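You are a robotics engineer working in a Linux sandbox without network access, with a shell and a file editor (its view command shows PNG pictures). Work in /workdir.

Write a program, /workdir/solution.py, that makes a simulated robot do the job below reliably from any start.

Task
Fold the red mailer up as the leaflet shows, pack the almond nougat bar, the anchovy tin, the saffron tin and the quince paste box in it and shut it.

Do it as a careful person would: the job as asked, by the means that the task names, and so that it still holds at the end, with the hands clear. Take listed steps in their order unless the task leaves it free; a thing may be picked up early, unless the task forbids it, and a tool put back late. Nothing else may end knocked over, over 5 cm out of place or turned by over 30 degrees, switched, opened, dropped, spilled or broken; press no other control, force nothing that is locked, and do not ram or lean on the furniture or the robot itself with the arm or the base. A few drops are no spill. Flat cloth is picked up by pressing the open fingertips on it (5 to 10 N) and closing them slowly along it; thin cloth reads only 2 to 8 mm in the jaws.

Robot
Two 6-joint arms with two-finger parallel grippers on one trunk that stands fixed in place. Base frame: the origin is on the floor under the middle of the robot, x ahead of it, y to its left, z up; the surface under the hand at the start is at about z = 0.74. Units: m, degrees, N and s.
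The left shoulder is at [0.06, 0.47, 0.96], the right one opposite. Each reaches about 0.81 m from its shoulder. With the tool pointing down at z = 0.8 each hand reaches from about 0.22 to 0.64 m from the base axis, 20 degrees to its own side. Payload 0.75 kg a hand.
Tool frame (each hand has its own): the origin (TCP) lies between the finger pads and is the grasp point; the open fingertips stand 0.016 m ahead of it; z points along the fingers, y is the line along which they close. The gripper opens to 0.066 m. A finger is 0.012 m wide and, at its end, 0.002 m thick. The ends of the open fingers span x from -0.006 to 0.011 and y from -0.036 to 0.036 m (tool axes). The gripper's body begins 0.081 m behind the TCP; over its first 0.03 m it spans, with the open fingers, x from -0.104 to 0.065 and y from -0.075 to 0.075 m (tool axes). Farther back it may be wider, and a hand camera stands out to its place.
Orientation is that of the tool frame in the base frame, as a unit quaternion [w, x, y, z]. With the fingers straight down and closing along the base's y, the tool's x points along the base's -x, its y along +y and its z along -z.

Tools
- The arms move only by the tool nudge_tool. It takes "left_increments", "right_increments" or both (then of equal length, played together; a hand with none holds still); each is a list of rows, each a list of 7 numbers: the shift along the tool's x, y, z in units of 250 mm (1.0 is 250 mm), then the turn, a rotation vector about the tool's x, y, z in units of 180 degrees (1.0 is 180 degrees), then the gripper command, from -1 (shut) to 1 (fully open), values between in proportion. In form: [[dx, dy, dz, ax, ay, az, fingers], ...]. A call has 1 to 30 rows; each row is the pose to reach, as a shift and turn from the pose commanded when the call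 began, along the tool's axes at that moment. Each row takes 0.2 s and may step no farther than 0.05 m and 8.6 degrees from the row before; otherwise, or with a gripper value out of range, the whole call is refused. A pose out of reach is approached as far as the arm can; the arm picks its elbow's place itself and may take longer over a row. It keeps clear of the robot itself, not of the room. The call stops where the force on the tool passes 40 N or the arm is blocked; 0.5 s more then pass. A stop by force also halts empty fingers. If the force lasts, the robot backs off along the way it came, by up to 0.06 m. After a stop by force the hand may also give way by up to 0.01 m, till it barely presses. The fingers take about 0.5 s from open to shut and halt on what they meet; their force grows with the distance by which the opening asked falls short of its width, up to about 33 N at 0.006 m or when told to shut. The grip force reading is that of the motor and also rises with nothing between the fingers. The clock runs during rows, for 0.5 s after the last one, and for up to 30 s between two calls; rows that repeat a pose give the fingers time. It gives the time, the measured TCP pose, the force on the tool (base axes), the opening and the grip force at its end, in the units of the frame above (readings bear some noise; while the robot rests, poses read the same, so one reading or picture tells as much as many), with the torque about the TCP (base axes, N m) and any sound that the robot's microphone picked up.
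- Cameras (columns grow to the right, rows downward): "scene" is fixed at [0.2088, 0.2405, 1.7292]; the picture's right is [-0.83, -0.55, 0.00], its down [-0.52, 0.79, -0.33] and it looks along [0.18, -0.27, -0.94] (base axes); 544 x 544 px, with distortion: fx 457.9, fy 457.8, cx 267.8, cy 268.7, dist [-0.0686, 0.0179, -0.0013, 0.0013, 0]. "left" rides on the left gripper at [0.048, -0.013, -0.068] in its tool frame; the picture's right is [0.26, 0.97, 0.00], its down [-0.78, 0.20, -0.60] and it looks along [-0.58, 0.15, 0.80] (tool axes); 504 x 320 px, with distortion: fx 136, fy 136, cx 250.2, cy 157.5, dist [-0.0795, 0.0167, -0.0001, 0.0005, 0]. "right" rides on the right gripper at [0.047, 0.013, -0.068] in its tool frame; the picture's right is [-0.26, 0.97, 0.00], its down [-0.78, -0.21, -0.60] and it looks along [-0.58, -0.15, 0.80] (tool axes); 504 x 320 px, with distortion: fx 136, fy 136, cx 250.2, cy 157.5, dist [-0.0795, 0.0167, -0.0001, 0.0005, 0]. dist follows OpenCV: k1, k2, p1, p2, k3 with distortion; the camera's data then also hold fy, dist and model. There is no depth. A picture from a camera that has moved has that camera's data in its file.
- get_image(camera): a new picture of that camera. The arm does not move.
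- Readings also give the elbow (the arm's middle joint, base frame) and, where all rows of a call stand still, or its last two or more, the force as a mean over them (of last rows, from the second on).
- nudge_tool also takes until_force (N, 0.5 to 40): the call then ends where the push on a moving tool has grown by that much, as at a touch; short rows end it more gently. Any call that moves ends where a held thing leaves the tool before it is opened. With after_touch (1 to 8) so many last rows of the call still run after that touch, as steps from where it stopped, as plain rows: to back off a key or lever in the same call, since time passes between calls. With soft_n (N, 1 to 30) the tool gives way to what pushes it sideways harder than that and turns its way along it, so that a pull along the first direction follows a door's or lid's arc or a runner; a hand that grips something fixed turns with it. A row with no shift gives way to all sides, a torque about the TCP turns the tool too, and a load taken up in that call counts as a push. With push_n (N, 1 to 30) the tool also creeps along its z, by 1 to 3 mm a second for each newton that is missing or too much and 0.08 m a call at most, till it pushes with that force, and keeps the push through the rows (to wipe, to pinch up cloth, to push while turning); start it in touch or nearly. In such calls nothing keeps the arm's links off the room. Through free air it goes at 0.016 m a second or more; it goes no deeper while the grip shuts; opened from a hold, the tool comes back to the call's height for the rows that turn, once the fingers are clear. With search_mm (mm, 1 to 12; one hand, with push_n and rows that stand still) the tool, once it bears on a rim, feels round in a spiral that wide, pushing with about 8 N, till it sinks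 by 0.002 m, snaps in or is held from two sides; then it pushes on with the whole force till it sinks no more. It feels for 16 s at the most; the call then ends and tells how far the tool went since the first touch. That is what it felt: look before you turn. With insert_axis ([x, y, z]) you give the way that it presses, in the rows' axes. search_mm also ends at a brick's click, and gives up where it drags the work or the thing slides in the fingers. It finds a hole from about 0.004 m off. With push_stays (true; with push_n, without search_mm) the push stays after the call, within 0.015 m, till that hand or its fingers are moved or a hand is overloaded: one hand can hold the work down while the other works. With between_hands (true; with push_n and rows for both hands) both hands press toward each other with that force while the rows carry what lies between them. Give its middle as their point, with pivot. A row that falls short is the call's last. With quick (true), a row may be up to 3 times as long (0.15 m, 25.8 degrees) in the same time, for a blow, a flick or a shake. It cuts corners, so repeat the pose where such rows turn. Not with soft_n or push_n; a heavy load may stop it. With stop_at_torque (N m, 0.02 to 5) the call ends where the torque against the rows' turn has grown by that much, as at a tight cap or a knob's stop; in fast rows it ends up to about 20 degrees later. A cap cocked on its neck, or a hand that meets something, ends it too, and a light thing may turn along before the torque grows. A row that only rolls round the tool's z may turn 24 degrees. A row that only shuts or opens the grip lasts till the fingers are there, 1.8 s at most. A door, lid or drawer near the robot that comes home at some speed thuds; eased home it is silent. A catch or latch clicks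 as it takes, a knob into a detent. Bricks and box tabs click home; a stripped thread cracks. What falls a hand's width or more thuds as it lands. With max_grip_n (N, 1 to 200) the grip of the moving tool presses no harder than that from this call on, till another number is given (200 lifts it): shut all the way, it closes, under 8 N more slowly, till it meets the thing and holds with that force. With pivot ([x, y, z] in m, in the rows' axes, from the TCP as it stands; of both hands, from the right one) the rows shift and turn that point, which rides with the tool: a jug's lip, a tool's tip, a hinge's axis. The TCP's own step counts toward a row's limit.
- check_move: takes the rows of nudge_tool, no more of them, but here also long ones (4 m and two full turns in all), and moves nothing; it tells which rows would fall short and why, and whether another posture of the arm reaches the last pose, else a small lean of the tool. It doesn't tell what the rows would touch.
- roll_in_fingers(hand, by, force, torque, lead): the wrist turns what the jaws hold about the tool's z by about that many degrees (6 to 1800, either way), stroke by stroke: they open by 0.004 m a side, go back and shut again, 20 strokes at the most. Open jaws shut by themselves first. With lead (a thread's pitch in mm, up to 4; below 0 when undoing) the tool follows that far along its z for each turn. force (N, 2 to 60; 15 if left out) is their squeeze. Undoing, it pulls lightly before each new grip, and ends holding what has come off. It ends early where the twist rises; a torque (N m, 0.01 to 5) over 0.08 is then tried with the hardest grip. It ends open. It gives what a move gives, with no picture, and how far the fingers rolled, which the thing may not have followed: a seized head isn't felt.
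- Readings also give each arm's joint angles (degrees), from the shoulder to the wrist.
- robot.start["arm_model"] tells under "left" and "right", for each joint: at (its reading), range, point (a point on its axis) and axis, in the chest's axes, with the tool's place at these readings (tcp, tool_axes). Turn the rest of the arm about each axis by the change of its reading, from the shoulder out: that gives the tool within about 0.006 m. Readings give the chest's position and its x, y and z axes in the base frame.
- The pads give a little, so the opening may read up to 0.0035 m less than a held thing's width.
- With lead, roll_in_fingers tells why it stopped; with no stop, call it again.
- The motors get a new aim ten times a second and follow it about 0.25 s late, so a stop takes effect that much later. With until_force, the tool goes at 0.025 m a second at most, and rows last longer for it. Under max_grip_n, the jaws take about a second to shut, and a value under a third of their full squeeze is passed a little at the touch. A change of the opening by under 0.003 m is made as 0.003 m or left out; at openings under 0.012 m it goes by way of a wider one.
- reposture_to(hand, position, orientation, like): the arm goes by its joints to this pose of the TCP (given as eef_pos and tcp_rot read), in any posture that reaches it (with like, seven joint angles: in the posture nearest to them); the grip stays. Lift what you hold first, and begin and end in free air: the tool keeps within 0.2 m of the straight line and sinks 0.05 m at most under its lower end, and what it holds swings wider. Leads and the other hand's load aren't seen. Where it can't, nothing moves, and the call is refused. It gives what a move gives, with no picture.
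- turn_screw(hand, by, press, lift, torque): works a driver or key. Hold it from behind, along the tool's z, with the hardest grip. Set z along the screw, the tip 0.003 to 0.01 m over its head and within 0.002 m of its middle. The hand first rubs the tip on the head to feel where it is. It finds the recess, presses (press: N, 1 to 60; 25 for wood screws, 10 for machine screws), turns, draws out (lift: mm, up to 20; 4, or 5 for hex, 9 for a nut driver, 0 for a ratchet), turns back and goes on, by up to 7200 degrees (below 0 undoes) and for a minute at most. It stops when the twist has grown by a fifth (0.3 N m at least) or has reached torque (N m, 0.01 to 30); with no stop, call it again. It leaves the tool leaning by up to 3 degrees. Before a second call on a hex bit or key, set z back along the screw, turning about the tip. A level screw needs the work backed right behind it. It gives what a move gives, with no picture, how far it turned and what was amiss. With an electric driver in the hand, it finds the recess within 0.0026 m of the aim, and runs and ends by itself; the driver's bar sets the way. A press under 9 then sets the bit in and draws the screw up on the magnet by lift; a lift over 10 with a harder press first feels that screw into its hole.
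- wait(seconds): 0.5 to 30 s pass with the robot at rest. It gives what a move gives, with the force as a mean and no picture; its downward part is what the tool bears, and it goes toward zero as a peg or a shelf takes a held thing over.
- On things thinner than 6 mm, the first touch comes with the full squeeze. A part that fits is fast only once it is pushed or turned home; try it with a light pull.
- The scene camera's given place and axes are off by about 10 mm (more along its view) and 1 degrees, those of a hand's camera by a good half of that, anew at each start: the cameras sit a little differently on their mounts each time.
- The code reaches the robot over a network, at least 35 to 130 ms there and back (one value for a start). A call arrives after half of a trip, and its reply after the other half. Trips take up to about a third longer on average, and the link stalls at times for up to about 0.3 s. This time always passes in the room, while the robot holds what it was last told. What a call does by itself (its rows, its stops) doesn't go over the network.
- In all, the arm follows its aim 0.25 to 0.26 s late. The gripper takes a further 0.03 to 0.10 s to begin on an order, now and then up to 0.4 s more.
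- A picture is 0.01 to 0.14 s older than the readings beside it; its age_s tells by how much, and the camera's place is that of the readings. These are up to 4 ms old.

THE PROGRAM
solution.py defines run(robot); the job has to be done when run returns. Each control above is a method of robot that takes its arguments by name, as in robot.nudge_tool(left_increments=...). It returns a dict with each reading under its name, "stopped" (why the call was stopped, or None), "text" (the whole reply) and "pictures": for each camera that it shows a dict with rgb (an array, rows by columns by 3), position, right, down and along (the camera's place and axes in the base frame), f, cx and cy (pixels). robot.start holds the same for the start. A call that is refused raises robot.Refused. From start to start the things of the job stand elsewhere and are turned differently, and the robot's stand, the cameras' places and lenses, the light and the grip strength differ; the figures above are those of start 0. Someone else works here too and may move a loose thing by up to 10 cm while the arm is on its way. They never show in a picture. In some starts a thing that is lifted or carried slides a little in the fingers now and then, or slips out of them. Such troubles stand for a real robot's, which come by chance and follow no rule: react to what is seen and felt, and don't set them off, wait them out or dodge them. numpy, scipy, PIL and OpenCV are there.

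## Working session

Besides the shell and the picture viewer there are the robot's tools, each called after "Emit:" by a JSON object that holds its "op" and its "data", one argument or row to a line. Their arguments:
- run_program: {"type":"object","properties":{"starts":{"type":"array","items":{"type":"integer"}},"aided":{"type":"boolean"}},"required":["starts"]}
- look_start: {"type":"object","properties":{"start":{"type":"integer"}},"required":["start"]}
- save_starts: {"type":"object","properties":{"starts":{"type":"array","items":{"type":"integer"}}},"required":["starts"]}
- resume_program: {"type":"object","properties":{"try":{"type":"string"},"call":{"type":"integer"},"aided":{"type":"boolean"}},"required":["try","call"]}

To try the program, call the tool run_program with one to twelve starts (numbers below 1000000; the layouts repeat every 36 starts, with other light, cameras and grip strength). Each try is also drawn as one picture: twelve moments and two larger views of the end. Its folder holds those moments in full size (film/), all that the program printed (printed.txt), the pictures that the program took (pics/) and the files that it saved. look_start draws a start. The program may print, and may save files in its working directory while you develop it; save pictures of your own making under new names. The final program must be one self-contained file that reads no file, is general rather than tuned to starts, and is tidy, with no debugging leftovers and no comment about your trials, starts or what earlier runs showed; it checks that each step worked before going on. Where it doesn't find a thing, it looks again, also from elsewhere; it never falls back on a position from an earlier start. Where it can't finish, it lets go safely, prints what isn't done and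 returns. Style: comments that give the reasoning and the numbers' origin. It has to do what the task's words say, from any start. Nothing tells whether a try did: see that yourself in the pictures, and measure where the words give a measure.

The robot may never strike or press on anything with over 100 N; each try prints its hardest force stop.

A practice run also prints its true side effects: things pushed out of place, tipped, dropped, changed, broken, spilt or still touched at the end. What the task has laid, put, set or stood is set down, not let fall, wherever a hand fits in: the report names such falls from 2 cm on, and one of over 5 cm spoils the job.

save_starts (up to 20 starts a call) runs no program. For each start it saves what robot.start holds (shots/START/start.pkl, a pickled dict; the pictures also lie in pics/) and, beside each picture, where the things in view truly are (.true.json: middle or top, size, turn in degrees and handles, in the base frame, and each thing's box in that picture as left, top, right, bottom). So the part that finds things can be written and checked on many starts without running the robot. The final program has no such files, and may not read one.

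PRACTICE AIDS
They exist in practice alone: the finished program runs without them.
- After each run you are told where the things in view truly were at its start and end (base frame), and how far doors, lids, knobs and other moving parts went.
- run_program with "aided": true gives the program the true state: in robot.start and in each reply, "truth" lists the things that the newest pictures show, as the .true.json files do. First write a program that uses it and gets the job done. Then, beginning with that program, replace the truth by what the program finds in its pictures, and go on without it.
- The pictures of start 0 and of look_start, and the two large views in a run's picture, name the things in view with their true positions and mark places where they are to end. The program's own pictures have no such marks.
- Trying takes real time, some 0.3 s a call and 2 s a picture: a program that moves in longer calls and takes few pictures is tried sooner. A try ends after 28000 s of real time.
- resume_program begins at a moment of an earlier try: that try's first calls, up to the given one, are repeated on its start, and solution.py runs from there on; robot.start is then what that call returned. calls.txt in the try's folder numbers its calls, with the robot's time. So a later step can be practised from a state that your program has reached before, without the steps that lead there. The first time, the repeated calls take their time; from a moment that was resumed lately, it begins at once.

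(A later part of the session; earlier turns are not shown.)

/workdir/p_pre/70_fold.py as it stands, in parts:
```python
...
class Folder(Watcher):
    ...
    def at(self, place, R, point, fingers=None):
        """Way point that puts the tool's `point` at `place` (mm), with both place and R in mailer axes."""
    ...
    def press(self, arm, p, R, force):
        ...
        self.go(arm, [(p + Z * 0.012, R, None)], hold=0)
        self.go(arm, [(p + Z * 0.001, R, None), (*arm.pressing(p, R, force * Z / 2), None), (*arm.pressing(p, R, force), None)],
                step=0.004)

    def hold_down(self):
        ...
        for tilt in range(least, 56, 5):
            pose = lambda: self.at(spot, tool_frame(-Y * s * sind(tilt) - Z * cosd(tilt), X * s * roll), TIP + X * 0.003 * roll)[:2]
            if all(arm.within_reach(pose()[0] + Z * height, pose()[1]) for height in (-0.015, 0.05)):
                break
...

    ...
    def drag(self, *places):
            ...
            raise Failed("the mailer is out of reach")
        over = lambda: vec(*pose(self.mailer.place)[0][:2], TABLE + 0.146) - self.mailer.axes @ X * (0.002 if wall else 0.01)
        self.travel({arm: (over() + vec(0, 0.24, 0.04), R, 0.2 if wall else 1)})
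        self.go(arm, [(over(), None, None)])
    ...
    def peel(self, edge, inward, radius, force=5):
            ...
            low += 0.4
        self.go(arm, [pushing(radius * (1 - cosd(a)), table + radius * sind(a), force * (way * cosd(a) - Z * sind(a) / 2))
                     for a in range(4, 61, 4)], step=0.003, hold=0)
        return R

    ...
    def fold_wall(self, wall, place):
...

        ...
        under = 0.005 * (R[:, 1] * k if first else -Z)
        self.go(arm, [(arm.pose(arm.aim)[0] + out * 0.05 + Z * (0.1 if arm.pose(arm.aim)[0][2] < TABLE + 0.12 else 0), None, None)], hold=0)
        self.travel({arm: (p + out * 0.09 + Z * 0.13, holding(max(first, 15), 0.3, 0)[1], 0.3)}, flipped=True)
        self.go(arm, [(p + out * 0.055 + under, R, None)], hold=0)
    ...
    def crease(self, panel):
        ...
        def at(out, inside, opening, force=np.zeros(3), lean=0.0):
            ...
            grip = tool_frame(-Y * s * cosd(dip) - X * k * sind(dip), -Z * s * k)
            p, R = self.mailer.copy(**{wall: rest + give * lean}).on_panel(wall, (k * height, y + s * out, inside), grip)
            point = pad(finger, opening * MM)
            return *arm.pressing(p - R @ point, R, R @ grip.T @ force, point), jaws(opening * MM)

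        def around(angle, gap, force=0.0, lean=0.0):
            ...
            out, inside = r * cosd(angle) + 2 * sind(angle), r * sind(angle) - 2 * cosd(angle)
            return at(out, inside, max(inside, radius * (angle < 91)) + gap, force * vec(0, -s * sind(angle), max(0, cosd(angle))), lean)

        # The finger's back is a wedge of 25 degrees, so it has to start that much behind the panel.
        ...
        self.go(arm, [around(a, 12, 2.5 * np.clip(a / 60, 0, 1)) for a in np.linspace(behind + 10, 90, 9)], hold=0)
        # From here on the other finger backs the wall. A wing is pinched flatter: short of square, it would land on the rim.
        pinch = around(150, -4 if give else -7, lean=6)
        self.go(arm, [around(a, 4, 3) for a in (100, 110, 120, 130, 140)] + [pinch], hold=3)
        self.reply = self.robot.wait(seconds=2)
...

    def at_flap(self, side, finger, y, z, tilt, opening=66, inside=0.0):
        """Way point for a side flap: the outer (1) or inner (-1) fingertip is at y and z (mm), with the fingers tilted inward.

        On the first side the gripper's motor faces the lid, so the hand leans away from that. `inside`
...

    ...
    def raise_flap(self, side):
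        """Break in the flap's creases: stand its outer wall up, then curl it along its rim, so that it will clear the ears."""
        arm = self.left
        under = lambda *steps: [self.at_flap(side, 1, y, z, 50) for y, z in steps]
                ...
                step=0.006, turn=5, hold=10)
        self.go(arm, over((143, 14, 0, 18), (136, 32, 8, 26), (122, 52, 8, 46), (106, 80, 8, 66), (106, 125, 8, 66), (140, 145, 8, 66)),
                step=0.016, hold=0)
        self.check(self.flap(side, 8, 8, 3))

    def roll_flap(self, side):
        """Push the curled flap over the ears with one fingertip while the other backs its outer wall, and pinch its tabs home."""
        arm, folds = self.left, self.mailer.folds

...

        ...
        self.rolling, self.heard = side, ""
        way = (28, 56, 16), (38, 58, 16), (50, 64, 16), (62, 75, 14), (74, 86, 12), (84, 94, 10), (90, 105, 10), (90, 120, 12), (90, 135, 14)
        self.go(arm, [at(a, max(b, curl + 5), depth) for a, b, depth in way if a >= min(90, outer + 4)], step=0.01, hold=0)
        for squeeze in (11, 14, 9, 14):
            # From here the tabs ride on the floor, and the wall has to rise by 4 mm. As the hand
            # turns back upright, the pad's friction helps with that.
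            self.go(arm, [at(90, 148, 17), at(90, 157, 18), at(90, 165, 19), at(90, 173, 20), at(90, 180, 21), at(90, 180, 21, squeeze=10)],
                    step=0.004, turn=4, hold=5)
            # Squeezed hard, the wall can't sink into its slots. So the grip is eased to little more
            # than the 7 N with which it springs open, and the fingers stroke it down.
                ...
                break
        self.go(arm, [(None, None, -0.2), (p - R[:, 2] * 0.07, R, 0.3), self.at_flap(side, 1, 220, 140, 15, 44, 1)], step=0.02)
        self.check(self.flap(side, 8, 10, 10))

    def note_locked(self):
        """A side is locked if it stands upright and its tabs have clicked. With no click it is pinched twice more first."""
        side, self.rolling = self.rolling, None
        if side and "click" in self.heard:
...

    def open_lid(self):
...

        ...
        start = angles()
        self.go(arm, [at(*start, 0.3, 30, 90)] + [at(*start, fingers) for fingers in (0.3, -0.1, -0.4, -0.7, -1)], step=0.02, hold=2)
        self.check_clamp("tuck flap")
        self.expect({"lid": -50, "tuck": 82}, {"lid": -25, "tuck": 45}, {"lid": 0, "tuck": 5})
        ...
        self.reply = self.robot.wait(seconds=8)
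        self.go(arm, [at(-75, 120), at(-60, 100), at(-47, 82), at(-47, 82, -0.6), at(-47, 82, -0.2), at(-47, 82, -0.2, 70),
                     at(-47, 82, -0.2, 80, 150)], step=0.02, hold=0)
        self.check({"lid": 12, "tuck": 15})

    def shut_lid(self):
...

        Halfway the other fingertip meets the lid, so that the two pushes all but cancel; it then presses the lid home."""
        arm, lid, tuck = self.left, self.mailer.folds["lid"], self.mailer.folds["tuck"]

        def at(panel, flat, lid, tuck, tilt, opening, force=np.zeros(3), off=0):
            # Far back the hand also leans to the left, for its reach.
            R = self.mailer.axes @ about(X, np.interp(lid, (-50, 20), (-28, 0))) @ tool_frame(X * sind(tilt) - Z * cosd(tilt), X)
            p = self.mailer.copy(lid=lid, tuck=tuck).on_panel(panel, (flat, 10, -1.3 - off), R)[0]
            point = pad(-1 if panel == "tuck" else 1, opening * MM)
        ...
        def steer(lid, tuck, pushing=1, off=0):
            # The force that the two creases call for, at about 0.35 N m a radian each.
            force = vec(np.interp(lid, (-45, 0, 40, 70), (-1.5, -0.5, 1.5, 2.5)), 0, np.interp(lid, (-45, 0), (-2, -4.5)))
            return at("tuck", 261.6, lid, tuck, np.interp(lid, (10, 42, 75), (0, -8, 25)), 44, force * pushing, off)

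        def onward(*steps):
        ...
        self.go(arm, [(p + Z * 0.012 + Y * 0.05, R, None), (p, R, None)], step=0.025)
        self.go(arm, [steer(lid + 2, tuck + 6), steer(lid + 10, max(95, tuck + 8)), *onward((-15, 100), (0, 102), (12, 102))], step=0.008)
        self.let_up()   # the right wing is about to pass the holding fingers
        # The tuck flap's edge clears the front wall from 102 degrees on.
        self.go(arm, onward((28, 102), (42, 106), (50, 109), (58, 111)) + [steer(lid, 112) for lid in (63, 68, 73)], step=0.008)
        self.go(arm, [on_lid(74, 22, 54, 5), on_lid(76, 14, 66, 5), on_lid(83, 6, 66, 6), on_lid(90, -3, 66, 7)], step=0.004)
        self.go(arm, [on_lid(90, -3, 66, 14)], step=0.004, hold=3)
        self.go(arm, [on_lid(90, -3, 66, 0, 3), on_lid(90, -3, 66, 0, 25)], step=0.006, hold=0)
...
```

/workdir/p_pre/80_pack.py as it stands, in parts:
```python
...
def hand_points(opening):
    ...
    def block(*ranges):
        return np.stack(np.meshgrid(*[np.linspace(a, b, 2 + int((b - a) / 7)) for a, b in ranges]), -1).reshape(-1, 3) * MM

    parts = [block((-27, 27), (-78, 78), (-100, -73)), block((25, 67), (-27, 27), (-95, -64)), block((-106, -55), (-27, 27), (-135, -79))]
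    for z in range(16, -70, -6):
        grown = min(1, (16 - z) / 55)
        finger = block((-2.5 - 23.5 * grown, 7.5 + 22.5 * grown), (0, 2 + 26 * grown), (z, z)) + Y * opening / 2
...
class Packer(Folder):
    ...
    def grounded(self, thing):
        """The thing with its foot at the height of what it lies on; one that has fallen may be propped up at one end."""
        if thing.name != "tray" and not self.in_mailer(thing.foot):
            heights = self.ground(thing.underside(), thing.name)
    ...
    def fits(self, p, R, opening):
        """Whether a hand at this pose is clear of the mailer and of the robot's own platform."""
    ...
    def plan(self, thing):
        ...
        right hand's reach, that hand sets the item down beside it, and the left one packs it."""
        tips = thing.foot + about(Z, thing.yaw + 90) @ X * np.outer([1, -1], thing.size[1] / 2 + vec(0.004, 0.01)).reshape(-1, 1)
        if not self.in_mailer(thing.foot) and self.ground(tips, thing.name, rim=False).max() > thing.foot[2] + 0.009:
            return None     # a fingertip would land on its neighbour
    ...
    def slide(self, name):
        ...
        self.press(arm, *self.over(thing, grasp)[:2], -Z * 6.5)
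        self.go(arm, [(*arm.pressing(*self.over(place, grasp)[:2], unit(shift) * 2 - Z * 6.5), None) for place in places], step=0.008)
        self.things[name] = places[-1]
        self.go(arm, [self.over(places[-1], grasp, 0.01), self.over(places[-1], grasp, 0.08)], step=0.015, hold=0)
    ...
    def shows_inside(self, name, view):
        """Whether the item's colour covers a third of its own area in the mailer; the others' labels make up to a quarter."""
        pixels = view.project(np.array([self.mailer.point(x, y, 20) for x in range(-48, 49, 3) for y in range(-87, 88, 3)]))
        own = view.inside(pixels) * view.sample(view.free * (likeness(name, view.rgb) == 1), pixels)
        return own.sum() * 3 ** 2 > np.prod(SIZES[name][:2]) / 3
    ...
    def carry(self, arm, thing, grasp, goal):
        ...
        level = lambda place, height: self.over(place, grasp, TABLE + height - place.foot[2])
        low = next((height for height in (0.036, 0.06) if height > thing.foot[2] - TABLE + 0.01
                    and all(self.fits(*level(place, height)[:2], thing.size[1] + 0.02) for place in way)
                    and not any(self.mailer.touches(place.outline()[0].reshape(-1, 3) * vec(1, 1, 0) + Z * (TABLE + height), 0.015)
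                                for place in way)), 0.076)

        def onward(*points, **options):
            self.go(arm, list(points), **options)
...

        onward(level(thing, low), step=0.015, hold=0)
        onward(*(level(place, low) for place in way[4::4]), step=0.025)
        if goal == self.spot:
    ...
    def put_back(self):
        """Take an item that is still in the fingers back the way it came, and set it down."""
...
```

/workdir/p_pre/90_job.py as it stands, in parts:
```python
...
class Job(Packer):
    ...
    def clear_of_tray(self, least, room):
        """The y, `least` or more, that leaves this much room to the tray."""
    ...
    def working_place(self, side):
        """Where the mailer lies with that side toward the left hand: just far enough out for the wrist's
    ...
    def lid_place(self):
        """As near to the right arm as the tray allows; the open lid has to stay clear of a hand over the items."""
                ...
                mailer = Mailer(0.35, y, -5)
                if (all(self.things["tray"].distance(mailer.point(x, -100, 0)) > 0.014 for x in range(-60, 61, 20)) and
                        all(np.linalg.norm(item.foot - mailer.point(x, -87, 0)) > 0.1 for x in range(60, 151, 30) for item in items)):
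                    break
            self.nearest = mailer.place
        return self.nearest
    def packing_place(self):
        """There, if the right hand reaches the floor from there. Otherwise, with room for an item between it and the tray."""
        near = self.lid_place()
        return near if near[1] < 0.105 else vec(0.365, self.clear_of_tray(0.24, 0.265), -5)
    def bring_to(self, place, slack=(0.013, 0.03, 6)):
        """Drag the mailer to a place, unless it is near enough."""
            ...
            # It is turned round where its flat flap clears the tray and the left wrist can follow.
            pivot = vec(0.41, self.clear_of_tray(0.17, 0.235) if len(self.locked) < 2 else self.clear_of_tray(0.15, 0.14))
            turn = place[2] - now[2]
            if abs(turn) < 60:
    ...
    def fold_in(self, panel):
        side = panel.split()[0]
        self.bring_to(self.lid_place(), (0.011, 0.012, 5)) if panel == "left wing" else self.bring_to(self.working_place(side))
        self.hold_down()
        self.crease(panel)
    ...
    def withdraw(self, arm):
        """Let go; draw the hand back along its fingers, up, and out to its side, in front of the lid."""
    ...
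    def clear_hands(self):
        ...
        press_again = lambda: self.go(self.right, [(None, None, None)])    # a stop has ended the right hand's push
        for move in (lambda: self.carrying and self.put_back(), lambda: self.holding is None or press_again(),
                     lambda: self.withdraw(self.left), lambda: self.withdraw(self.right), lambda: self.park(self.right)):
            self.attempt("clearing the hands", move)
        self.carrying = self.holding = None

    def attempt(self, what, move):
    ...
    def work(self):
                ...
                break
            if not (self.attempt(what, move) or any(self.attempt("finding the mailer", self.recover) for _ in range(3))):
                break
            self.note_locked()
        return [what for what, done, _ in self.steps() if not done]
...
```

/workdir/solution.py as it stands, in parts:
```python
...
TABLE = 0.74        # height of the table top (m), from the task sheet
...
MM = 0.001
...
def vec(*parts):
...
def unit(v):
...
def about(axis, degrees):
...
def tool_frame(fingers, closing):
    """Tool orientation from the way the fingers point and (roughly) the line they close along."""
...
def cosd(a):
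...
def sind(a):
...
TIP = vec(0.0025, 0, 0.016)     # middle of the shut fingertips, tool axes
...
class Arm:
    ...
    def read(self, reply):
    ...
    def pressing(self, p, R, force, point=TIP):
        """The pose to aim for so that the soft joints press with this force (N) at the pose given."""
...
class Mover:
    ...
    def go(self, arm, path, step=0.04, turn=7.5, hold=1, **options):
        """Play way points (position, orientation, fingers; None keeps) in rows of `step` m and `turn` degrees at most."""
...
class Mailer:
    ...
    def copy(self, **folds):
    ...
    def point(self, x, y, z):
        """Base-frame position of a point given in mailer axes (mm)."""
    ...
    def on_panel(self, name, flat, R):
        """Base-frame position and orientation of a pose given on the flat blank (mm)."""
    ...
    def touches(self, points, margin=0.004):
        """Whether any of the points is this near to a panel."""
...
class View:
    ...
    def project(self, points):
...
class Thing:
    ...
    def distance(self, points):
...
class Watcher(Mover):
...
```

```bash
cd /workdir && cat > /tmp/w1.py <<'EOF'
exec(open('/workdir/src/ed.py').read())
f='p/70_fold.py'
sub(f,'''        self.go(arm, [(p + Z * 0.001, R, None), (*arm.pressing(p, R, force * Z / 2), None), (*arm.pressing(p, R, force), None)],
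                step=0.004)
''','''        pushes = [(*arm.pressing(p, R, push), None) for push in (force * Z / 2, force)]
        self.go(arm, [(p + Z * 0.001, R, None), *pushes], step=0.004)
''')
sub(f,'''            pose = lambda: self.at(spot, tool_frame(-Y * s * sind(tilt) - Z * cosd(tilt), X * s * roll), TIP + X * 0.003 * roll)[:2]
''','''            hand = tool_frame(-Y * s * sind(tilt) - Z * cosd(tilt), X * s * roll)
            pose = lambda: self.at(spot, hand, TIP + X * 0.003 * roll)[:2]
''')
sub(f,'''        over = lambda: vec(*pose(self.mailer.place)[0][:2], TABLE + 0.146) - self.mailer.axes @ X * (0.002 if wall else 0.01)
''','''        back = X * (0.002 if wall else 0.01)
        over = lambda: vec(*pose(self.mailer.place)[0][:2], TABLE + 0.146) - self.mailer.axes @ back
''')
sub(f,'''        self.go(arm, [pushing(radius * (1 - cosd(a)), table + radius * sind(a), force * (way * cosd(a) - Z * sind(a) / 2))
                     for a in range(4, 61, 4)], step=0.003, hold=0)
''','''        arc = [pushing(radius * (1 - cosd(a)), table + radius * sind(a), force * (way * cosd(a) - Z * sind(a) / 2))
               for a in range(4, 61, 4)]
        self.go(arm, arc, step=0.003, hold=0)
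''')
sub(f,'''        self.go(arm, [(arm.pose(arm.aim)[0] + out * 0.05 + Z * (0.1 if arm.pose(arm.aim)[0][2] < TABLE + 0.12 else 0), None, None)], hold=0)
''','''        here = arm.pose(arm.aim)[0]
        self.go(arm, [(here + out * 0.05 + Z * (0.1 if here[2] < TABLE + 0.12 else 0), None, None)], hold=0)
''')
sub(f,'''            p, R = self.mailer.copy(**{wall: rest + give * lean}).on_panel(wall, (k * height, y + s * out, inside), grip)
''','''            mailer = self.mailer.copy(**{wall: rest + give * lean})
            p, R = mailer.on_panel(wall, (k * height, y + s * out, inside), grip)
''')
sub(f,'''            return at(out, inside, max(inside, radius * (angle < 91)) + gap, force * vec(0, -s * sind(angle), max(0, cosd(angle))), lean)
''','''            push = force * vec(0, -s * sind(angle), max(0, cosd(angle)))
            return at(out, inside, max(inside, radius * (angle < 91)) + gap, push, lean)
''')
sub(f,'''        # From here on the other finger backs the wall. A wing is pinched flatter: short of square, it would land on the rim.
''','''        # From here on the other finger backs the wall. A wing is pinched flatter: short of square,
        # it would land on the rim.
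''')
sub(f,'''        """Way point for a side flap: the outer (1) or inner (-1) fingertip is at y and z (mm), with the fingers tilted inward.
''','''        """Way point for a side flap: the outer (1) or inner (-1) fingertip at y and z (mm), the fingers tilted inward.
''')
sub(f,'''        """Break in the flap's creases: stand its outer wall up, then curl it along its rim, so that it will clear the ears."""
''','''        """Break in the flap's creases: stand its outer wall up, then curl it along its rim to clear the ears."""
''')
sub(f,'''        self.go(arm, over((143, 14, 0, 18), (136, 32, 8, 26), (122, 52, 8, 46), (106, 80, 8, 66), (106, 125, 8, 66), (140, 145, 8, 66)),
                step=0.016, hold=0)
''','''        self.go(arm, over((143, 14, 0, 18), (136, 32, 8, 26), (122, 52, 8, 46), (106, 80, 8, 66), (106, 125, 8, 66),
                          (140, 145, 8, 66)), step=0.016, hold=0)
''')
sub(f,'''        """Push the curled flap over the ears with one fingertip while the other backs its outer wall, and pinch its tabs home."""
''','''        """Push the curled flap over the ears, with the other finger behind its outer wall, and pinch its tabs home."""
''')
sub(f,'''        way = (28, 56, 16), (38, 58, 16), (50, 64, 16), (62, 75, 14), (74, 86, 12), (84, 94, 10), (90, 105, 10), (90, 120, 12), (90, 135, 14)
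        self.go(arm, [at(a, max(b, curl + 5), depth) for a, b, depth in way if a >= min(90, outer + 4)], step=0.01, hold=0)
''','''        stages = ((28, 56, 16), (38, 58, 16), (50, 64, 16), (62, 75, 14), (74, 86, 12), (84, 94, 10),
                  (90, 105, 10), (90, 120, 12), (90, 135, 14))
        way = [at(a, max(b, curl + 5), depth) for a, b, depth in stages if a >= min(90, outer + 4)]
        self.go(arm, way, step=0.01, hold=0)
''')
sub(f,'''            self.go(arm, [at(90, 148, 17), at(90, 157, 18), at(90, 165, 19), at(90, 173, 20), at(90, 180, 21), at(90, 180, 21, squeeze=10)],
                    step=0.004, turn=4, hold=5)
''','''            self.go(arm, [at(90, 148, 17), at(90, 157, 18), at(90, 165, 19), at(90, 173, 20), at(90, 180, 21),
                          at(90, 180, 21, squeeze=10)], step=0.004, turn=4, hold=5)
''')
sub(f,'''        self.go(arm, [(None, None, -0.2), (p - R[:, 2] * 0.07, R, 0.3), self.at_flap(side, 1, 220, 140, 15, 44, 1)], step=0.02)
''','''        away = self.at_flap(side, 1, 220, 140, 15, 44, 1)
        self.go(arm, [(None, None, -0.2), (p - R[:, 2] * 0.07, R, 0.3), away], step=0.02)
''')
sub(f,'''        """A side is locked if it stands upright and its tabs have clicked. With no click it is pinched twice more first."""
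''','''        """A side is locked if it stands upright and its tabs have clicked; with no click, after two more pinches."""
''')
sub(f,'''        self.go(arm, [at(*start, 0.3, 30, 90)] + [at(*start, fingers) for fingers in (0.3, -0.1, -0.4, -0.7, -1)], step=0.02, hold=2)
''','''        closing = [at(*start, fingers) for fingers in (0.3, -0.1, -0.4, -0.7, -1)]
        self.go(arm, [at(*start, 0.3, 30, 90), *closing], step=0.02, hold=2)
''')
sub(f,'''        self.go(arm, [at(-75, 120), at(-60, 100), at(-47, 82), at(-47, 82, -0.6), at(-47, 82, -0.2), at(-47, 82, -0.2, 70),
                     at(-47, 82, -0.2, 80, 150)], step=0.02, hold=0)
''','''        self.go(arm, [at(-75, 120), at(-60, 100), at(-47, 82), at(-47, 82, -0.6), at(-47, 82, -0.2),
                      at(-47, 82, -0.2, 70), at(-47, 82, -0.2, 80, 150)], step=0.02, hold=0)
''')
sub(f,'''        Halfway the other fingertip meets the lid, so that the two pushes all but cancel; it then presses the lid home."""
''','''        Halfway the other fingertip meets the lid, so that the two pushes all but cancel; it then
        presses the lid home."""
''')
sub(f,'''            R = self.mailer.axes @ about(X, np.interp(lid, (-50, 20), (-28, 0))) @ tool_frame(X * sind(tilt) - Z * cosd(tilt), X)
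''','''            leaning = about(X, np.interp(lid, (-50, 20), (-28, 0)))
            R = self.mailer.axes @ leaning @ tool_frame(X * sind(tilt) - Z * cosd(tilt), X)
''')
sub(f,'''            force = vec(np.interp(lid, (-45, 0, 40, 70), (-1.5, -0.5, 1.5, 2.5)), 0, np.interp(lid, (-45, 0), (-2, -4.5)))
''','''            force = (X * np.interp(lid, (-45, 0, 40, 70), (-1.5, -0.5, 1.5, 2.5))
                     + Z * np.interp(lid, (-45, 0), (-2, -4.5)))
''')
sub(f,'''        self.go(arm, [steer(lid + 2, tuck + 6), steer(lid + 10, max(95, tuck + 8)), *onward((-15, 100), (0, 102), (12, 102))], step=0.008)
''','''        self.go(arm, [steer(lid + 2, tuck + 6), steer(lid + 10, max(95, tuck + 8)),
                      *onward((-15, 100), (0, 102), (12, 102))], step=0.008)
''')
sub(f,'''        self.go(arm, onward((28, 102), (42, 106), (50, 109), (58, 111)) + [steer(lid, 112) for lid in (63, 68, 73)], step=0.008)
        self.go(arm, [on_lid(74, 22, 54, 5), on_lid(76, 14, 66, 5), on_lid(83, 6, 66, 6), on_lid(90, -3, 66, 7)], step=0.004)
''','''        entering = [steer(angle, 112) for angle in (63, 68, 73)]
        self.go(arm, onward((28, 102), (42, 106), (50, 109), (58, 111)) + entering, step=0.008)
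        self.go(arm, [on_lid(74, 22, 54, 5), on_lid(76, 14, 66, 5), on_lid(83, 6, 66, 6), on_lid(90, -3, 66, 7)],
                step=0.004)
''')
f='p/80_pack.py'
sub(f,'''        return np.stack(np.meshgrid(*[np.linspace(a, b, 2 + int((b - a) / 7)) for a, b in ranges]), -1).reshape(-1, 3) * MM
''','''        ticks = [np.linspace(a, b, 2 + int((b - a) / 7)) for a, b in ranges]
        return np.stack(np.meshgrid(*ticks), -1).reshape(-1, 3) * MM
''')
sub(f,'''    parts = [block((-27, 27), (-78, 78), (-100, -73)), block((25, 67), (-27, 27), (-95, -64)), block((-106, -55), (-27, 27), (-135, -79))]
''','''    parts = [block((-27, 27), (-78, 78), (-100, -73)), block((25, 67), (-27, 27), (-95, -64)),
             block((-106, -55), (-27, 27), (-135, -79))]
''')
sub(f,'''        """The thing with its foot at the height of what it lies on; one that has fallen may be propped up at one end."""
''','''        """The thing with its foot at the height of what it lies on; a fallen one may be propped up at one end."""
''')
sub(f,'''        tips = thing.foot + about(Z, thing.yaw + 90) @ X * np.outer([1, -1], thing.size[1] / 2 + vec(0.004, 0.01)).reshape(-1, 1)
''','''        offsets = np.outer([1, -1], thing.size[1] / 2 + vec(0.004, 0.01)).reshape(-1, 1)
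        tips = thing.foot + about(Z, thing.yaw + 90) @ X * offsets
''')
sub(f,'''        self.go(arm, [(*arm.pressing(*self.over(place, grasp)[:2], unit(shift) * 2 - Z * 6.5), None) for place in places], step=0.008)
''','''        push = unit(shift) * 2 - Z * 6.5
        self.go(arm, [(*arm.pressing(*self.over(place, grasp)[:2], push), None) for place in places], step=0.008)
''')
sub(f,'''        """Whether the item's colour covers a third of its own area in the mailer; the others' labels make up to a quarter."""
        pixels = view.project(np.array([self.mailer.point(x, y, 20) for x in range(-48, 49, 3) for y in range(-87, 88, 3)]))
''','''        """Whether the item's colour covers a third of its area in the mailer; other labels make up to a quarter."""
        grid = [self.mailer.point(x, y, 20) for x in range(-48, 49, 3) for y in range(-87, 88, 3)]
        pixels = view.project(np.array(grid))
''')
sub(f,'''        low = next((height for height in (0.036, 0.06) if height > thing.foot[2] - TABLE + 0.01
                    and all(self.fits(*level(place, height)[:2], thing.size[1] + 0.02) for place in way)
                    and not any(self.mailer.touches(place.outline()[0].reshape(-1, 3) * vec(1, 1, 0) + Z * (TABLE + height), 0.015)
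                                for place in way)), 0.076)

''','''
        def free(place, height):
            outline = place.outline()[0].reshape(-1, 3) * vec(1, 1, 0) + Z * (TABLE + height)
            hand_fits = self.fits(*level(place, height)[:2], thing.size[1] + 0.02)
            return hand_fits and not self.mailer.touches(outline, 0.015)

''')
sub(f,'''        onward(level(thing, low), step=0.015, hold=0)
''','''        low = next((height for height in (0.036, 0.06)
                    if height > thing.foot[2] - TABLE + 0.01 and all(free(place, height) for place in way)), 0.076)
        onward(level(thing, low), step=0.015, hold=0)
''')
f='p/90_job.py'
sub(f,'''                if (all(self.things["tray"].distance(mailer.point(x, -100, 0)) > 0.014 for x in range(-60, 61, 20)) and
                        all(np.linalg.norm(item.foot - mailer.point(x, -87, 0)) > 0.1 for x in range(60, 151, 30) for item in items)):
                    break
''','''                wall = [mailer.point(x, -100, 0) for x in range(-60, 61, 20)]
                lid = [mailer.point(x, -87, 0) for x in range(60, 151, 30)]
                if (all(self.things["tray"].distance(point) > 0.014 for point in wall)
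                        and all(np.linalg.norm(item.foot - point) > 0.1 for point in lid for item in items)):
                    break
''')
sub(f,'''        """There, if the right hand reaches the floor from there. Otherwise, with room for an item between it and the tray."""
''','''        """The lid's place, if the right hand reaches the floor there; else with room for an item beside the tray."""
''')
sub(f,'''            pivot = vec(0.41, self.clear_of_tray(0.17, 0.235) if len(self.locked) < 2 else self.clear_of_tray(0.15, 0.14))
''','''            least, room = (0.17, 0.235) if len(self.locked) < 2 else (0.15, 0.14)
            pivot = vec(0.41, self.clear_of_tray(least, room))
''')
sub(f,'''        self.bring_to(self.lid_place(), (0.011, 0.012, 5)) if panel == "left wing" else self.bring_to(self.working_place(side))
''','''        if panel == "left wing":
            self.bring_to(self.lid_place(), (0.011, 0.012, 5))
        else:
            self.bring_to(self.working_place(side))
''')
sub(f,'''        for move in (lambda: self.carrying and self.put_back(), lambda: self.holding is None or press_again(),
                     lambda: self.withdraw(self.left), lambda: self.withdraw(self.right), lambda: self.park(self.right)):
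''','''        for move in (lambda: self.carrying and self.put_back(), lambda: self.holding is None or press_again(),
                     lambda: self.withdraw(self.left), lambda: self.withdraw(self.right),
                     lambda: self.park(self.right)):
''')
sub(f,'''            if not (self.attempt(what, move) or any(self.attempt("finding the mailer", self.recover) for _ in range(3))):
                break
''','''            if not self.attempt(what, move):
                if not any(self.attempt("finding the mailer", self.recover) for _ in range(3)):
                    break
''')
EOF
python3 /tmp/w1.py && awk 'length>120 {print FILENAME":"FNR": "$0}' p/*.py; python3 mk.py final; python3 -m pyflakes solution.py 2>&1 | head; cat dryall.sh
```

```text
built ['final']
python3.13: No module named pyflakes
cd /workdir; (python3 dry.py $1 $(seq 0 17) > /tmp/d1.txt 2>&1 & python3 dry.py $1 $(seq 18 35) > /tmp/d2.txt 2>&1; wait); cat /tmp/d1.txt /tmp/d2.txt | sed 's/The mailer is folded, packed and shut./OK/; s/drag\[0.42, 0.1[0-9]*, -182.0\]//; s/calls [0-9]* pics [0-9]*//' | paste -sd' ' | sed 's/start /\n/g' | cut -c1-${2:-240}
```

```bash
cd /workdir && cat p/00_head.py p/10_math.py p/20_arm.py p/30_move.py
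```

```text
"""Fold the red mailer, pack the four treats in it and shut it.

The arms are soft and read some degrees wrong, so both are first calibrated on the flat blank.
The left hand then folds while the right one holds the mailer down; the mailer is turned round
for its second side, because the tray is in the way on the right. The right hand packs.
A model of the mailer is fitted to new pictures after every step, and the next step is always
the first one that this model shows to be undone."""
import copy
import re
from contextlib import suppress

import cv2
import numpy as np
from numpy.lib.stride_tricks import sliding_window_view
from scipy import ndimage

TABLE = 0.74        # height of the table top (m), from the task sheet
CARD = 0.0026       # thickness of the mailer's board
MM = 0.001
X, Y, Z = np.eye(3)


class Failed(Exception):
    """A step that could not be made to work."""


def vec(*parts):
    return np.array(parts, float)


def unit(v):
    return np.asarray(v, float) / np.linalg.norm(v)


def rotation(v):
    """Matrix of a rotation vector (radians)."""
    return cv2.Rodrigues(np.asarray(v, float))[0]


def rotvec(R):
    return cv2.Rodrigues(np.ascontiguousarray(R))[0].ravel()


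def about(axis, degrees):
    return rotation(unit(axis) * np.radians(degrees))


def squared_up(R):
    """The rotation nearest to a matrix of rounded readings."""
    u, _, v = np.linalg.svd(R)
    return u @ v


def from_quat(q):
    w, v = q[0], np.asarray(q[1:], float)
    return rotation(unit(v) * 2 * np.arctan2(np.linalg.norm(v), w))


def to_quat(R):
    v = rotvec(R)
    half = np.linalg.norm(v) / 2
    return [float(np.cos(half)), *map(float, unit(v) * np.sin(half))]


def tool_frame(fingers, closing):
    """Tool orientation from the way the fingers point and (roughly) the line they close along."""
    z = unit(fingers)
    y = unit(closing - z * (z @ closing))
    return np.column_stack([np.cross(y, z), y, z])


def cosd(a):
    return np.cos(np.radians(a))


def sind(a):
    return np.sin(np.radians(a))


# ---------------------------------------------------------------- arms

JOINTS = [0, 1, 3, 4, 5, 6]     # the readings list a seventh joint that never turns
TIP = vec(0.0025, 0, 0.016)     # middle of the shut fingertips, tool axes
STIFFNESS = vec(50, 230, 200, 70, 37, 10)   # N m per radian, estimated from how far the joints give


class Arm:
    """Kinematics of one arm, and the errors of its readings.

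    `errors` holds the 6 joints' zero offsets, the shift (3) and tilt (2) of the arm's foot,
    and the shift (3) and turn (3) of the hand camera on its mount."""

    def __init__(self, start, name):
        model, chest = start["arm_model"][name], np.array(start["chest position"])
        self.name = name
        self.zero = np.radians(np.array(model["at"])[JOINTS])
        self.limits = np.radians(np.array(model["range"])[JOINTS])
        self.points = np.array(model["point"])[JOINTS] + chest
        self.axes = np.array([unit(model["axis"][i]) for i in JOINTS])
        self.tcp = np.array(model["tcp"]) + chest
        self.tool = squared_up(np.array(model["tool_axes"]).T)
        self.shoulder = self.points[1]
        self.errors = np.zeros(17)
        self.aim = self.joints(start)       # the readings that the arm is meant to have
        self.way = np.zeros(6)              # which way each joint last turned, -1 to 1
        self.commanded = self.read(start)   # the pose that nudge_tool's rows start from
        self.in_step = False                # whether that is known exactly
        self.fingers = 1.0
        (p, R), view = self.commanded, View(start["pictures"][name])
        self.mount = R.T @ (view.eye - p), R.T @ view.R

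    def read(self, reply):
        return np.array(reply[self.name + "_eef_pos"]), from_quat(reply[self.name + "_tcp_rot"])

    def chain(self, q):
        """TCP position and orientation, and a point and the axis of each joint."""
        R, t, points, axes = np.eye(3), np.zeros(3), [], []
        for point, axis, angle in zip(self.points, self.axes, q - self.zero):
            points.append(R @ point + t)
            axes.append(R @ axis)
            R = R @ rotation(axis * angle)
            t = points[-1] - R @ point
        return R @ self.tcp + t, R @ self.tool, np.array(points), np.array(axes)

    def solve(self, p, R, q):
        """Joint angles near q that give this pose, or None."""
        for _ in range(80):
            at, turned, points, axes = self.chain(q)
            miss = np.r_[p - at, 0.3 * rotvec(R @ turned.T)]
            if np.linalg.norm(miss) < 2e-5:
                return q
            J = np.vstack([np.cross(axes, at - points).T, 0.3 * axes.T])
            step = J.T @ np.linalg.solve(J @ J.T + 1e-6 * np.eye(6), miss)
            q = q + step * min(1, 0.3 / np.abs(step).max())
        return None

    def joints(self, reply):
        """Joint angles, refined by the TCP reading, which has more digits."""
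        q = np.radians(np.array(reply[self.name + "_joint angles"])[JOINTS])
        refined = self.solve(*self.read(reply), q)
        return q if refined is None else refined

    def pose(self, q, errors=None):
        """True TCP pose at these joint readings."""
        e = self.errors if errors is None else errors
        (p, R), tilt = self.chain(q + e[:6])[:2], rotation(vec(*e[9:11], 0))
        return self.points[0] + tilt @ (p - self.points[0]) + e[6:9], tilt @ R

    def camera(self, q, errors=None):
        """True place and axes of the hand camera at these joint readings."""
        e = self.errors if errors is None else errors
        p, R = self.pose(q, e)
        return p + R @ (self.mount[0] + e[11:14]), R @ rotation(e[14:]) @ self.mount[1]

    def reach(self, p, R, q):
        """Joint readings near q at which the TCP truly has this pose, or None."""
        e, untilt = self.errors, rotation(-vec(*self.errors[9:11], 0))
        q = self.solve(self.points[0] + untilt @ (p - e[6:9] - self.points[0]), untilt @ R, q + e[:6])
        if q is None:
            return None
        q = q - e[:6]
        return q if ((q > self.limits[:, 0] + 0.03) & (q < self.limits[:, 1] - 0.02)).all() else None

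    def command(self, q, way):
        """What to ask of the joints so that they come to rest at q, turning that way.

        They trail by their friction, which grows with the load, and droop under the links'
        weight. The figures are a fit to readings of free moves."""
        p, R, points, axes = self.chain(q)
        # Upper arm, forearm and hand: the middle of each, its weight (N), and the last joint that bears it.
        links = (((points[1] + points[2]) / 2, 7.8, 1), ((points[2] + points[4]) / 2, 10.8, 2),
                 (p - 0.12 * R[:, 2], 9.8, 5))
        load = np.array([sum(-weight * np.cross(axes[i], middle - points[i])[2]
                             for middle, weight, last in links if i <= last) for i in range(6)])
        friction = vec(0.26, 0.09, 0.31, 0.12, 0.08, 0.31) + vec(0, 0.07, 0.02, 0, 0.1, 0) * np.abs(load)
        return q + np.radians(way * friction - vec(0, 0.13, 0.12, 0.5, 0.4, 0) * load)

    def pressing(self, p, R, force, point=TIP):
        """The pose to aim for so that the soft joints press with this force (N) at the pose given."""
        if not np.any(force):
            return p, R
        q = self.reach(p, R, self.aim)
        if q is None:
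            raise Failed(f"the {self.name} hand can't reach {p.round(3)}")
        at, turned, points, axes = self.chain(q)
        return self.pose(q + np.cross(axes, at + turned @ point - points) @ force / STIFFNESS)

    def posture(self, p, R, flipped=False):
        """Joint readings for this true pose with the elbow up, or None.

        Flipped, the forearm is rolled over, which shifts the wrist's range of roll by half a turn."""
        wrist = p - 0.2 * R[:, 2] - self.shoulder
        q = np.radians(vec(0, 20, 90, 0, 60, 0))
        _, seed, points, axes = self.chain(q)
        ahead, rolls = points[4] - self.shoulder, np.sign(axes[5] @ seed[:, 2])
        q[0] = axes[0, 2] * (np.arctan2(wrist[1], wrist[0]) - np.arctan2(ahead[1], ahead[0]))
        turn = self.chain(q)[1].T @ R
        q[5] = rolls * np.arctan2(turn[1, 0] - turn[0, 1], turn[0, 0] + turn[1, 1])
        q = self.solve(p, R, q)
        if q is None:
            return None
        if q[4] > 0 if flipped else q[4] < 0 and np.cos(q[3]) < 0:
            q = q * vec(1, 1, 1, 1, -1, 1) + vec(0, 0, 0, np.pi, 0, np.pi)
        return self.reach(p, R, (q + np.pi) % (2 * np.pi) - np.pi)

    def within_reach(self, p, R):
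        """Whether a pose leaves shoulder and wrist some travel, and the elbow bent.

        With the arm stretched out, the force reads far too high."""
        q = self.posture(p, R)
        return q is not None and q[1] < self.limits[1, 1] - 0.045 and q[2] > 0.5 and abs(q[5]) < 2.9

    def natural(self, p, tilt, roll=0.0, lean=0.0):
        """Orientation with the fingers tilted away from the shoulder, as reaches farthest."""
        out = unit((p - self.shoulder) * vec(1, 1, 0))
        side = np.cross(Z, out)
        return about(out, lean) @ tool_frame(out * sind(tilt) - Z * cosd(tilt), side) @ about(Z, roll)


class Mover:
    """Moves the hands through true poses, making up for the errors of the readings and for
    the joints' friction."""

    def __init__(self, robot):
        self.robot, self.reply = robot, robot.start
        self.left, self.right = Arm(robot.start, "left"), Arm(robot.start, "right")
        self.heard = ""         # the sounds picked up so far
        self.carrying = None    # the hand that has an item in it, and that item

    def where(self, arm):
        """True TCP pose, from the last readings."""
        return arm.pose(arm.joints(self.reply))

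    def take_over(self, arm, q):
        """Have the robot go by its joints to these angles, which also makes the commanded pose known."""
        p, R = arm.chain(arm.command(q, 0))[:2]
        self.reply = self.robot.reposture_to(hand=arm.name, position=[float(v) for v in p], orientation=to_quat(R),
                                             like=[float(v) for v in np.insert(np.degrees(q), 2, 0)])
        arm.aim, arm.way, arm.commanded, arm.in_step = q, np.zeros(6), (p, R), True

    def go(self, arm, path, step=0.04, turn=7.5, hold=1, **options):
        """Play way points (position, orientation, fingers; None keeps what was).

        A row is `step` m and `turn` degrees at most; the last one is repeated `hold` times."""
        (p, R), fingers, q, way, rows = arm.pose(arm.aim), arm.fingers, arm.aim, arm.way, []
        for point in path:
            to, turned, fingers = (old if new is None else new for old, new in zip((p, R, fingers), point))
            swing = rotvec(R.T @ turned)
            count = int(np.ceil(max(0.5, np.linalg.norm(to - p) / step, np.degrees(np.linalg.norm(swing)) / turn)))
            for part in np.arange(1, count + 1) / count:
                new = arm.reach(p + (to - p) * part, R @ rotation(swing * part), q)
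                if new is None:
                    raise Failed(f"the {arm.name} hand can't reach {to.round(3)}")
                way = np.clip(way + (new - q) / np.radians(0.08), -1, 1)
                # With the wrist nearly straight, a small turn of the tool is a large one of the forearm.
                pieces = 1 + int(np.abs(new - q).max() / np.radians(12))
                rows += [(arm.command(q + (new - q) * (i + 1) / pieces, way), fingers) for i in range(pieces)]
                q = new
            p, R = to, turned
        arm.aim, arm.way = q, way
        self.play({arm: rows + rows[-1:] * hold}, **options)

    def travel(self, goals, flipped=False):
        """Turn the joints evenly to a pose for each hand: for long ways through free air."""
        ends = {}
        for arm, (p, R, fingers) in goals.items():
            q = arm.posture(p, R, flipped)
            if q is None:
                raise Failed(f"the {arm.name} hand can't reach {p.round(3)}")
            if q[4] * arm.aim[4] < 0:
                self.turn_wrist_over(arm, q)
            ends[arm] = q, arm.fingers if fingers is None else fingers
        self.swing(ends)
        for arm in goals:
            if not arm.in_step:
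                with suppress(self.robot.Refused):
                    self.take_over(arm, arm.aim)

    def turn_wrist_over(self, arm, q):
        """Rows can't lead through a straight wrist, so that is left to the robot."""
        try:
            self.take_over(arm, q)
        except self.robot.Refused:
            # It refuses where the tool would swing wide. So the wrist is all but straightened first, high up.
            high = lambda q: vec(q[0], -0.3, 1.9, q[3], 0.2 * np.sign(q[4]), q[5])
            self.swing({arm: (high(arm.aim), arm.fingers)})
            self.take_over(arm, high(q))

    def swing(self, ends):
        """Turn the joints evenly to these angles; each hand also has a command for its fingers."""
        per_row = np.radians(vec(5, 5, 6, 7, 7, 7.5))
        count = 1 + int(max((np.abs(q - arm.aim) / per_row).max() for arm, (q, _) in ends.items()))
        rows = {}
        for arm, (q, fingers) in ends.items():
            arm.way = np.clip(arm.way + (q - arm.aim) / np.radians(0.08), -1, 1)
            rows[arm] = [(arm.command(arm.aim + (q - arm.aim) * min(1, i / count), arm.way), fingers)
                         for i in range(1, count + 2)]
            arm.aim = q
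        self.play(rows)

    def play(self, rows, **options):
        """Send rows of (joint command, fingers) in as many calls as nudge_tool's limits ask for."""
        poses = {arm: [(*arm.chain(q)[:2], fingers) for q, fingers in part] for arm, part in rows.items()}
        while any(poses.values()):
            poses = self.split_up(poses)
            # A row's turn is a rotation vector from the call's start, so it has to stay under 180 degrees.
            count = min(30, *map(len, poses.values()))
            while any(np.trace(arm.commanded[1].T @ R) < -0.85 for arm in poses for _, R, _ in poses[arm][:count]):
                count -= 1
            increments = {}
            for arm in poses:
                p0, R0 = arm.commanded
                increments[arm.name + "_increments"] = [
                    [float(v) for v in (*R0.T @ (p - p0) / 0.25, *rotvec(R0.T @ R) / np.pi, fingers)]
                    for p, R, fingers in poses[arm][:count]]
                arm.commanded, arm.fingers = poses[arm][count - 1][:2], poses[arm][count - 1][2]
            self.reply = self.robot.nudge_tool(**increments, **options)
            self.heard += self.reply.get("heard", "")
            stopped = self.reply["stopped"] or ""
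            if stopped or "out of reach" in self.reply["text"]:
                # The robot now holds the poses at which it stopped. The readings give those only to within
                # 2 degrees, which would make a centimetre farther on.
                for arm in (self.left, self.right) if stopped else poses:
                    arm.commanded, arm.in_step = arm.read(self.reply), False
                # Card that slides on between the fingers is reported as lost, too. That is no reason to stop.
                row = re.search(r"row (\d+)", stopped)
                if not row or "left the tool" not in stopped or self.carrying:
                    for arm in rows:
                        arm.aim, arm.way = arm.joints(self.reply), np.zeros(6)
                    raise Failed(stopped or "a pose was out of reach")
                count = min(max(1, min(int(row[1]), count) - 1), max(map(len, poses.values())) - 1)
                # A hand that was pressing has to take that up again.
                length = max(map(len, poses.values()))
                for arm in {self.left, self.right} - set(poses):
                    poses[arm] = [(*arm.chain(arm.command(arm.aim, arm.way))[:2], arm.fingers)] * length
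            poses = {arm: part[count:] for arm, part in poses.items()}

    @staticmethod
    def split_up(poses):
        """Put in further rows where a step is longer than the 0.05 m and 8.6 degrees allowed."""
        out, last = {arm: [] for arm in poses}, {arm: arm.commanded for arm in poses}
        for row in zip(*poses.values()):
            new = dict(zip(poses, row))
            swing = {arm: rotvec(last[arm][1].T @ new[arm][1]) for arm in poses}
            count = 1 + int(max(max(np.linalg.norm(new[arm][0] - last[arm][0]) / 0.049,
                                    np.degrees(np.linalg.norm(swing[arm])) / 8.5) for arm in poses))
            for arm in poses:
                p, R = last[arm][:2]
                out[arm] += [(p + (new[arm][0] - p) * part, R @ rotation(swing[arm] * part), new[arm][2])
                             for part in np.arange(1, count + 1) / count]
            last = new
        return out
```

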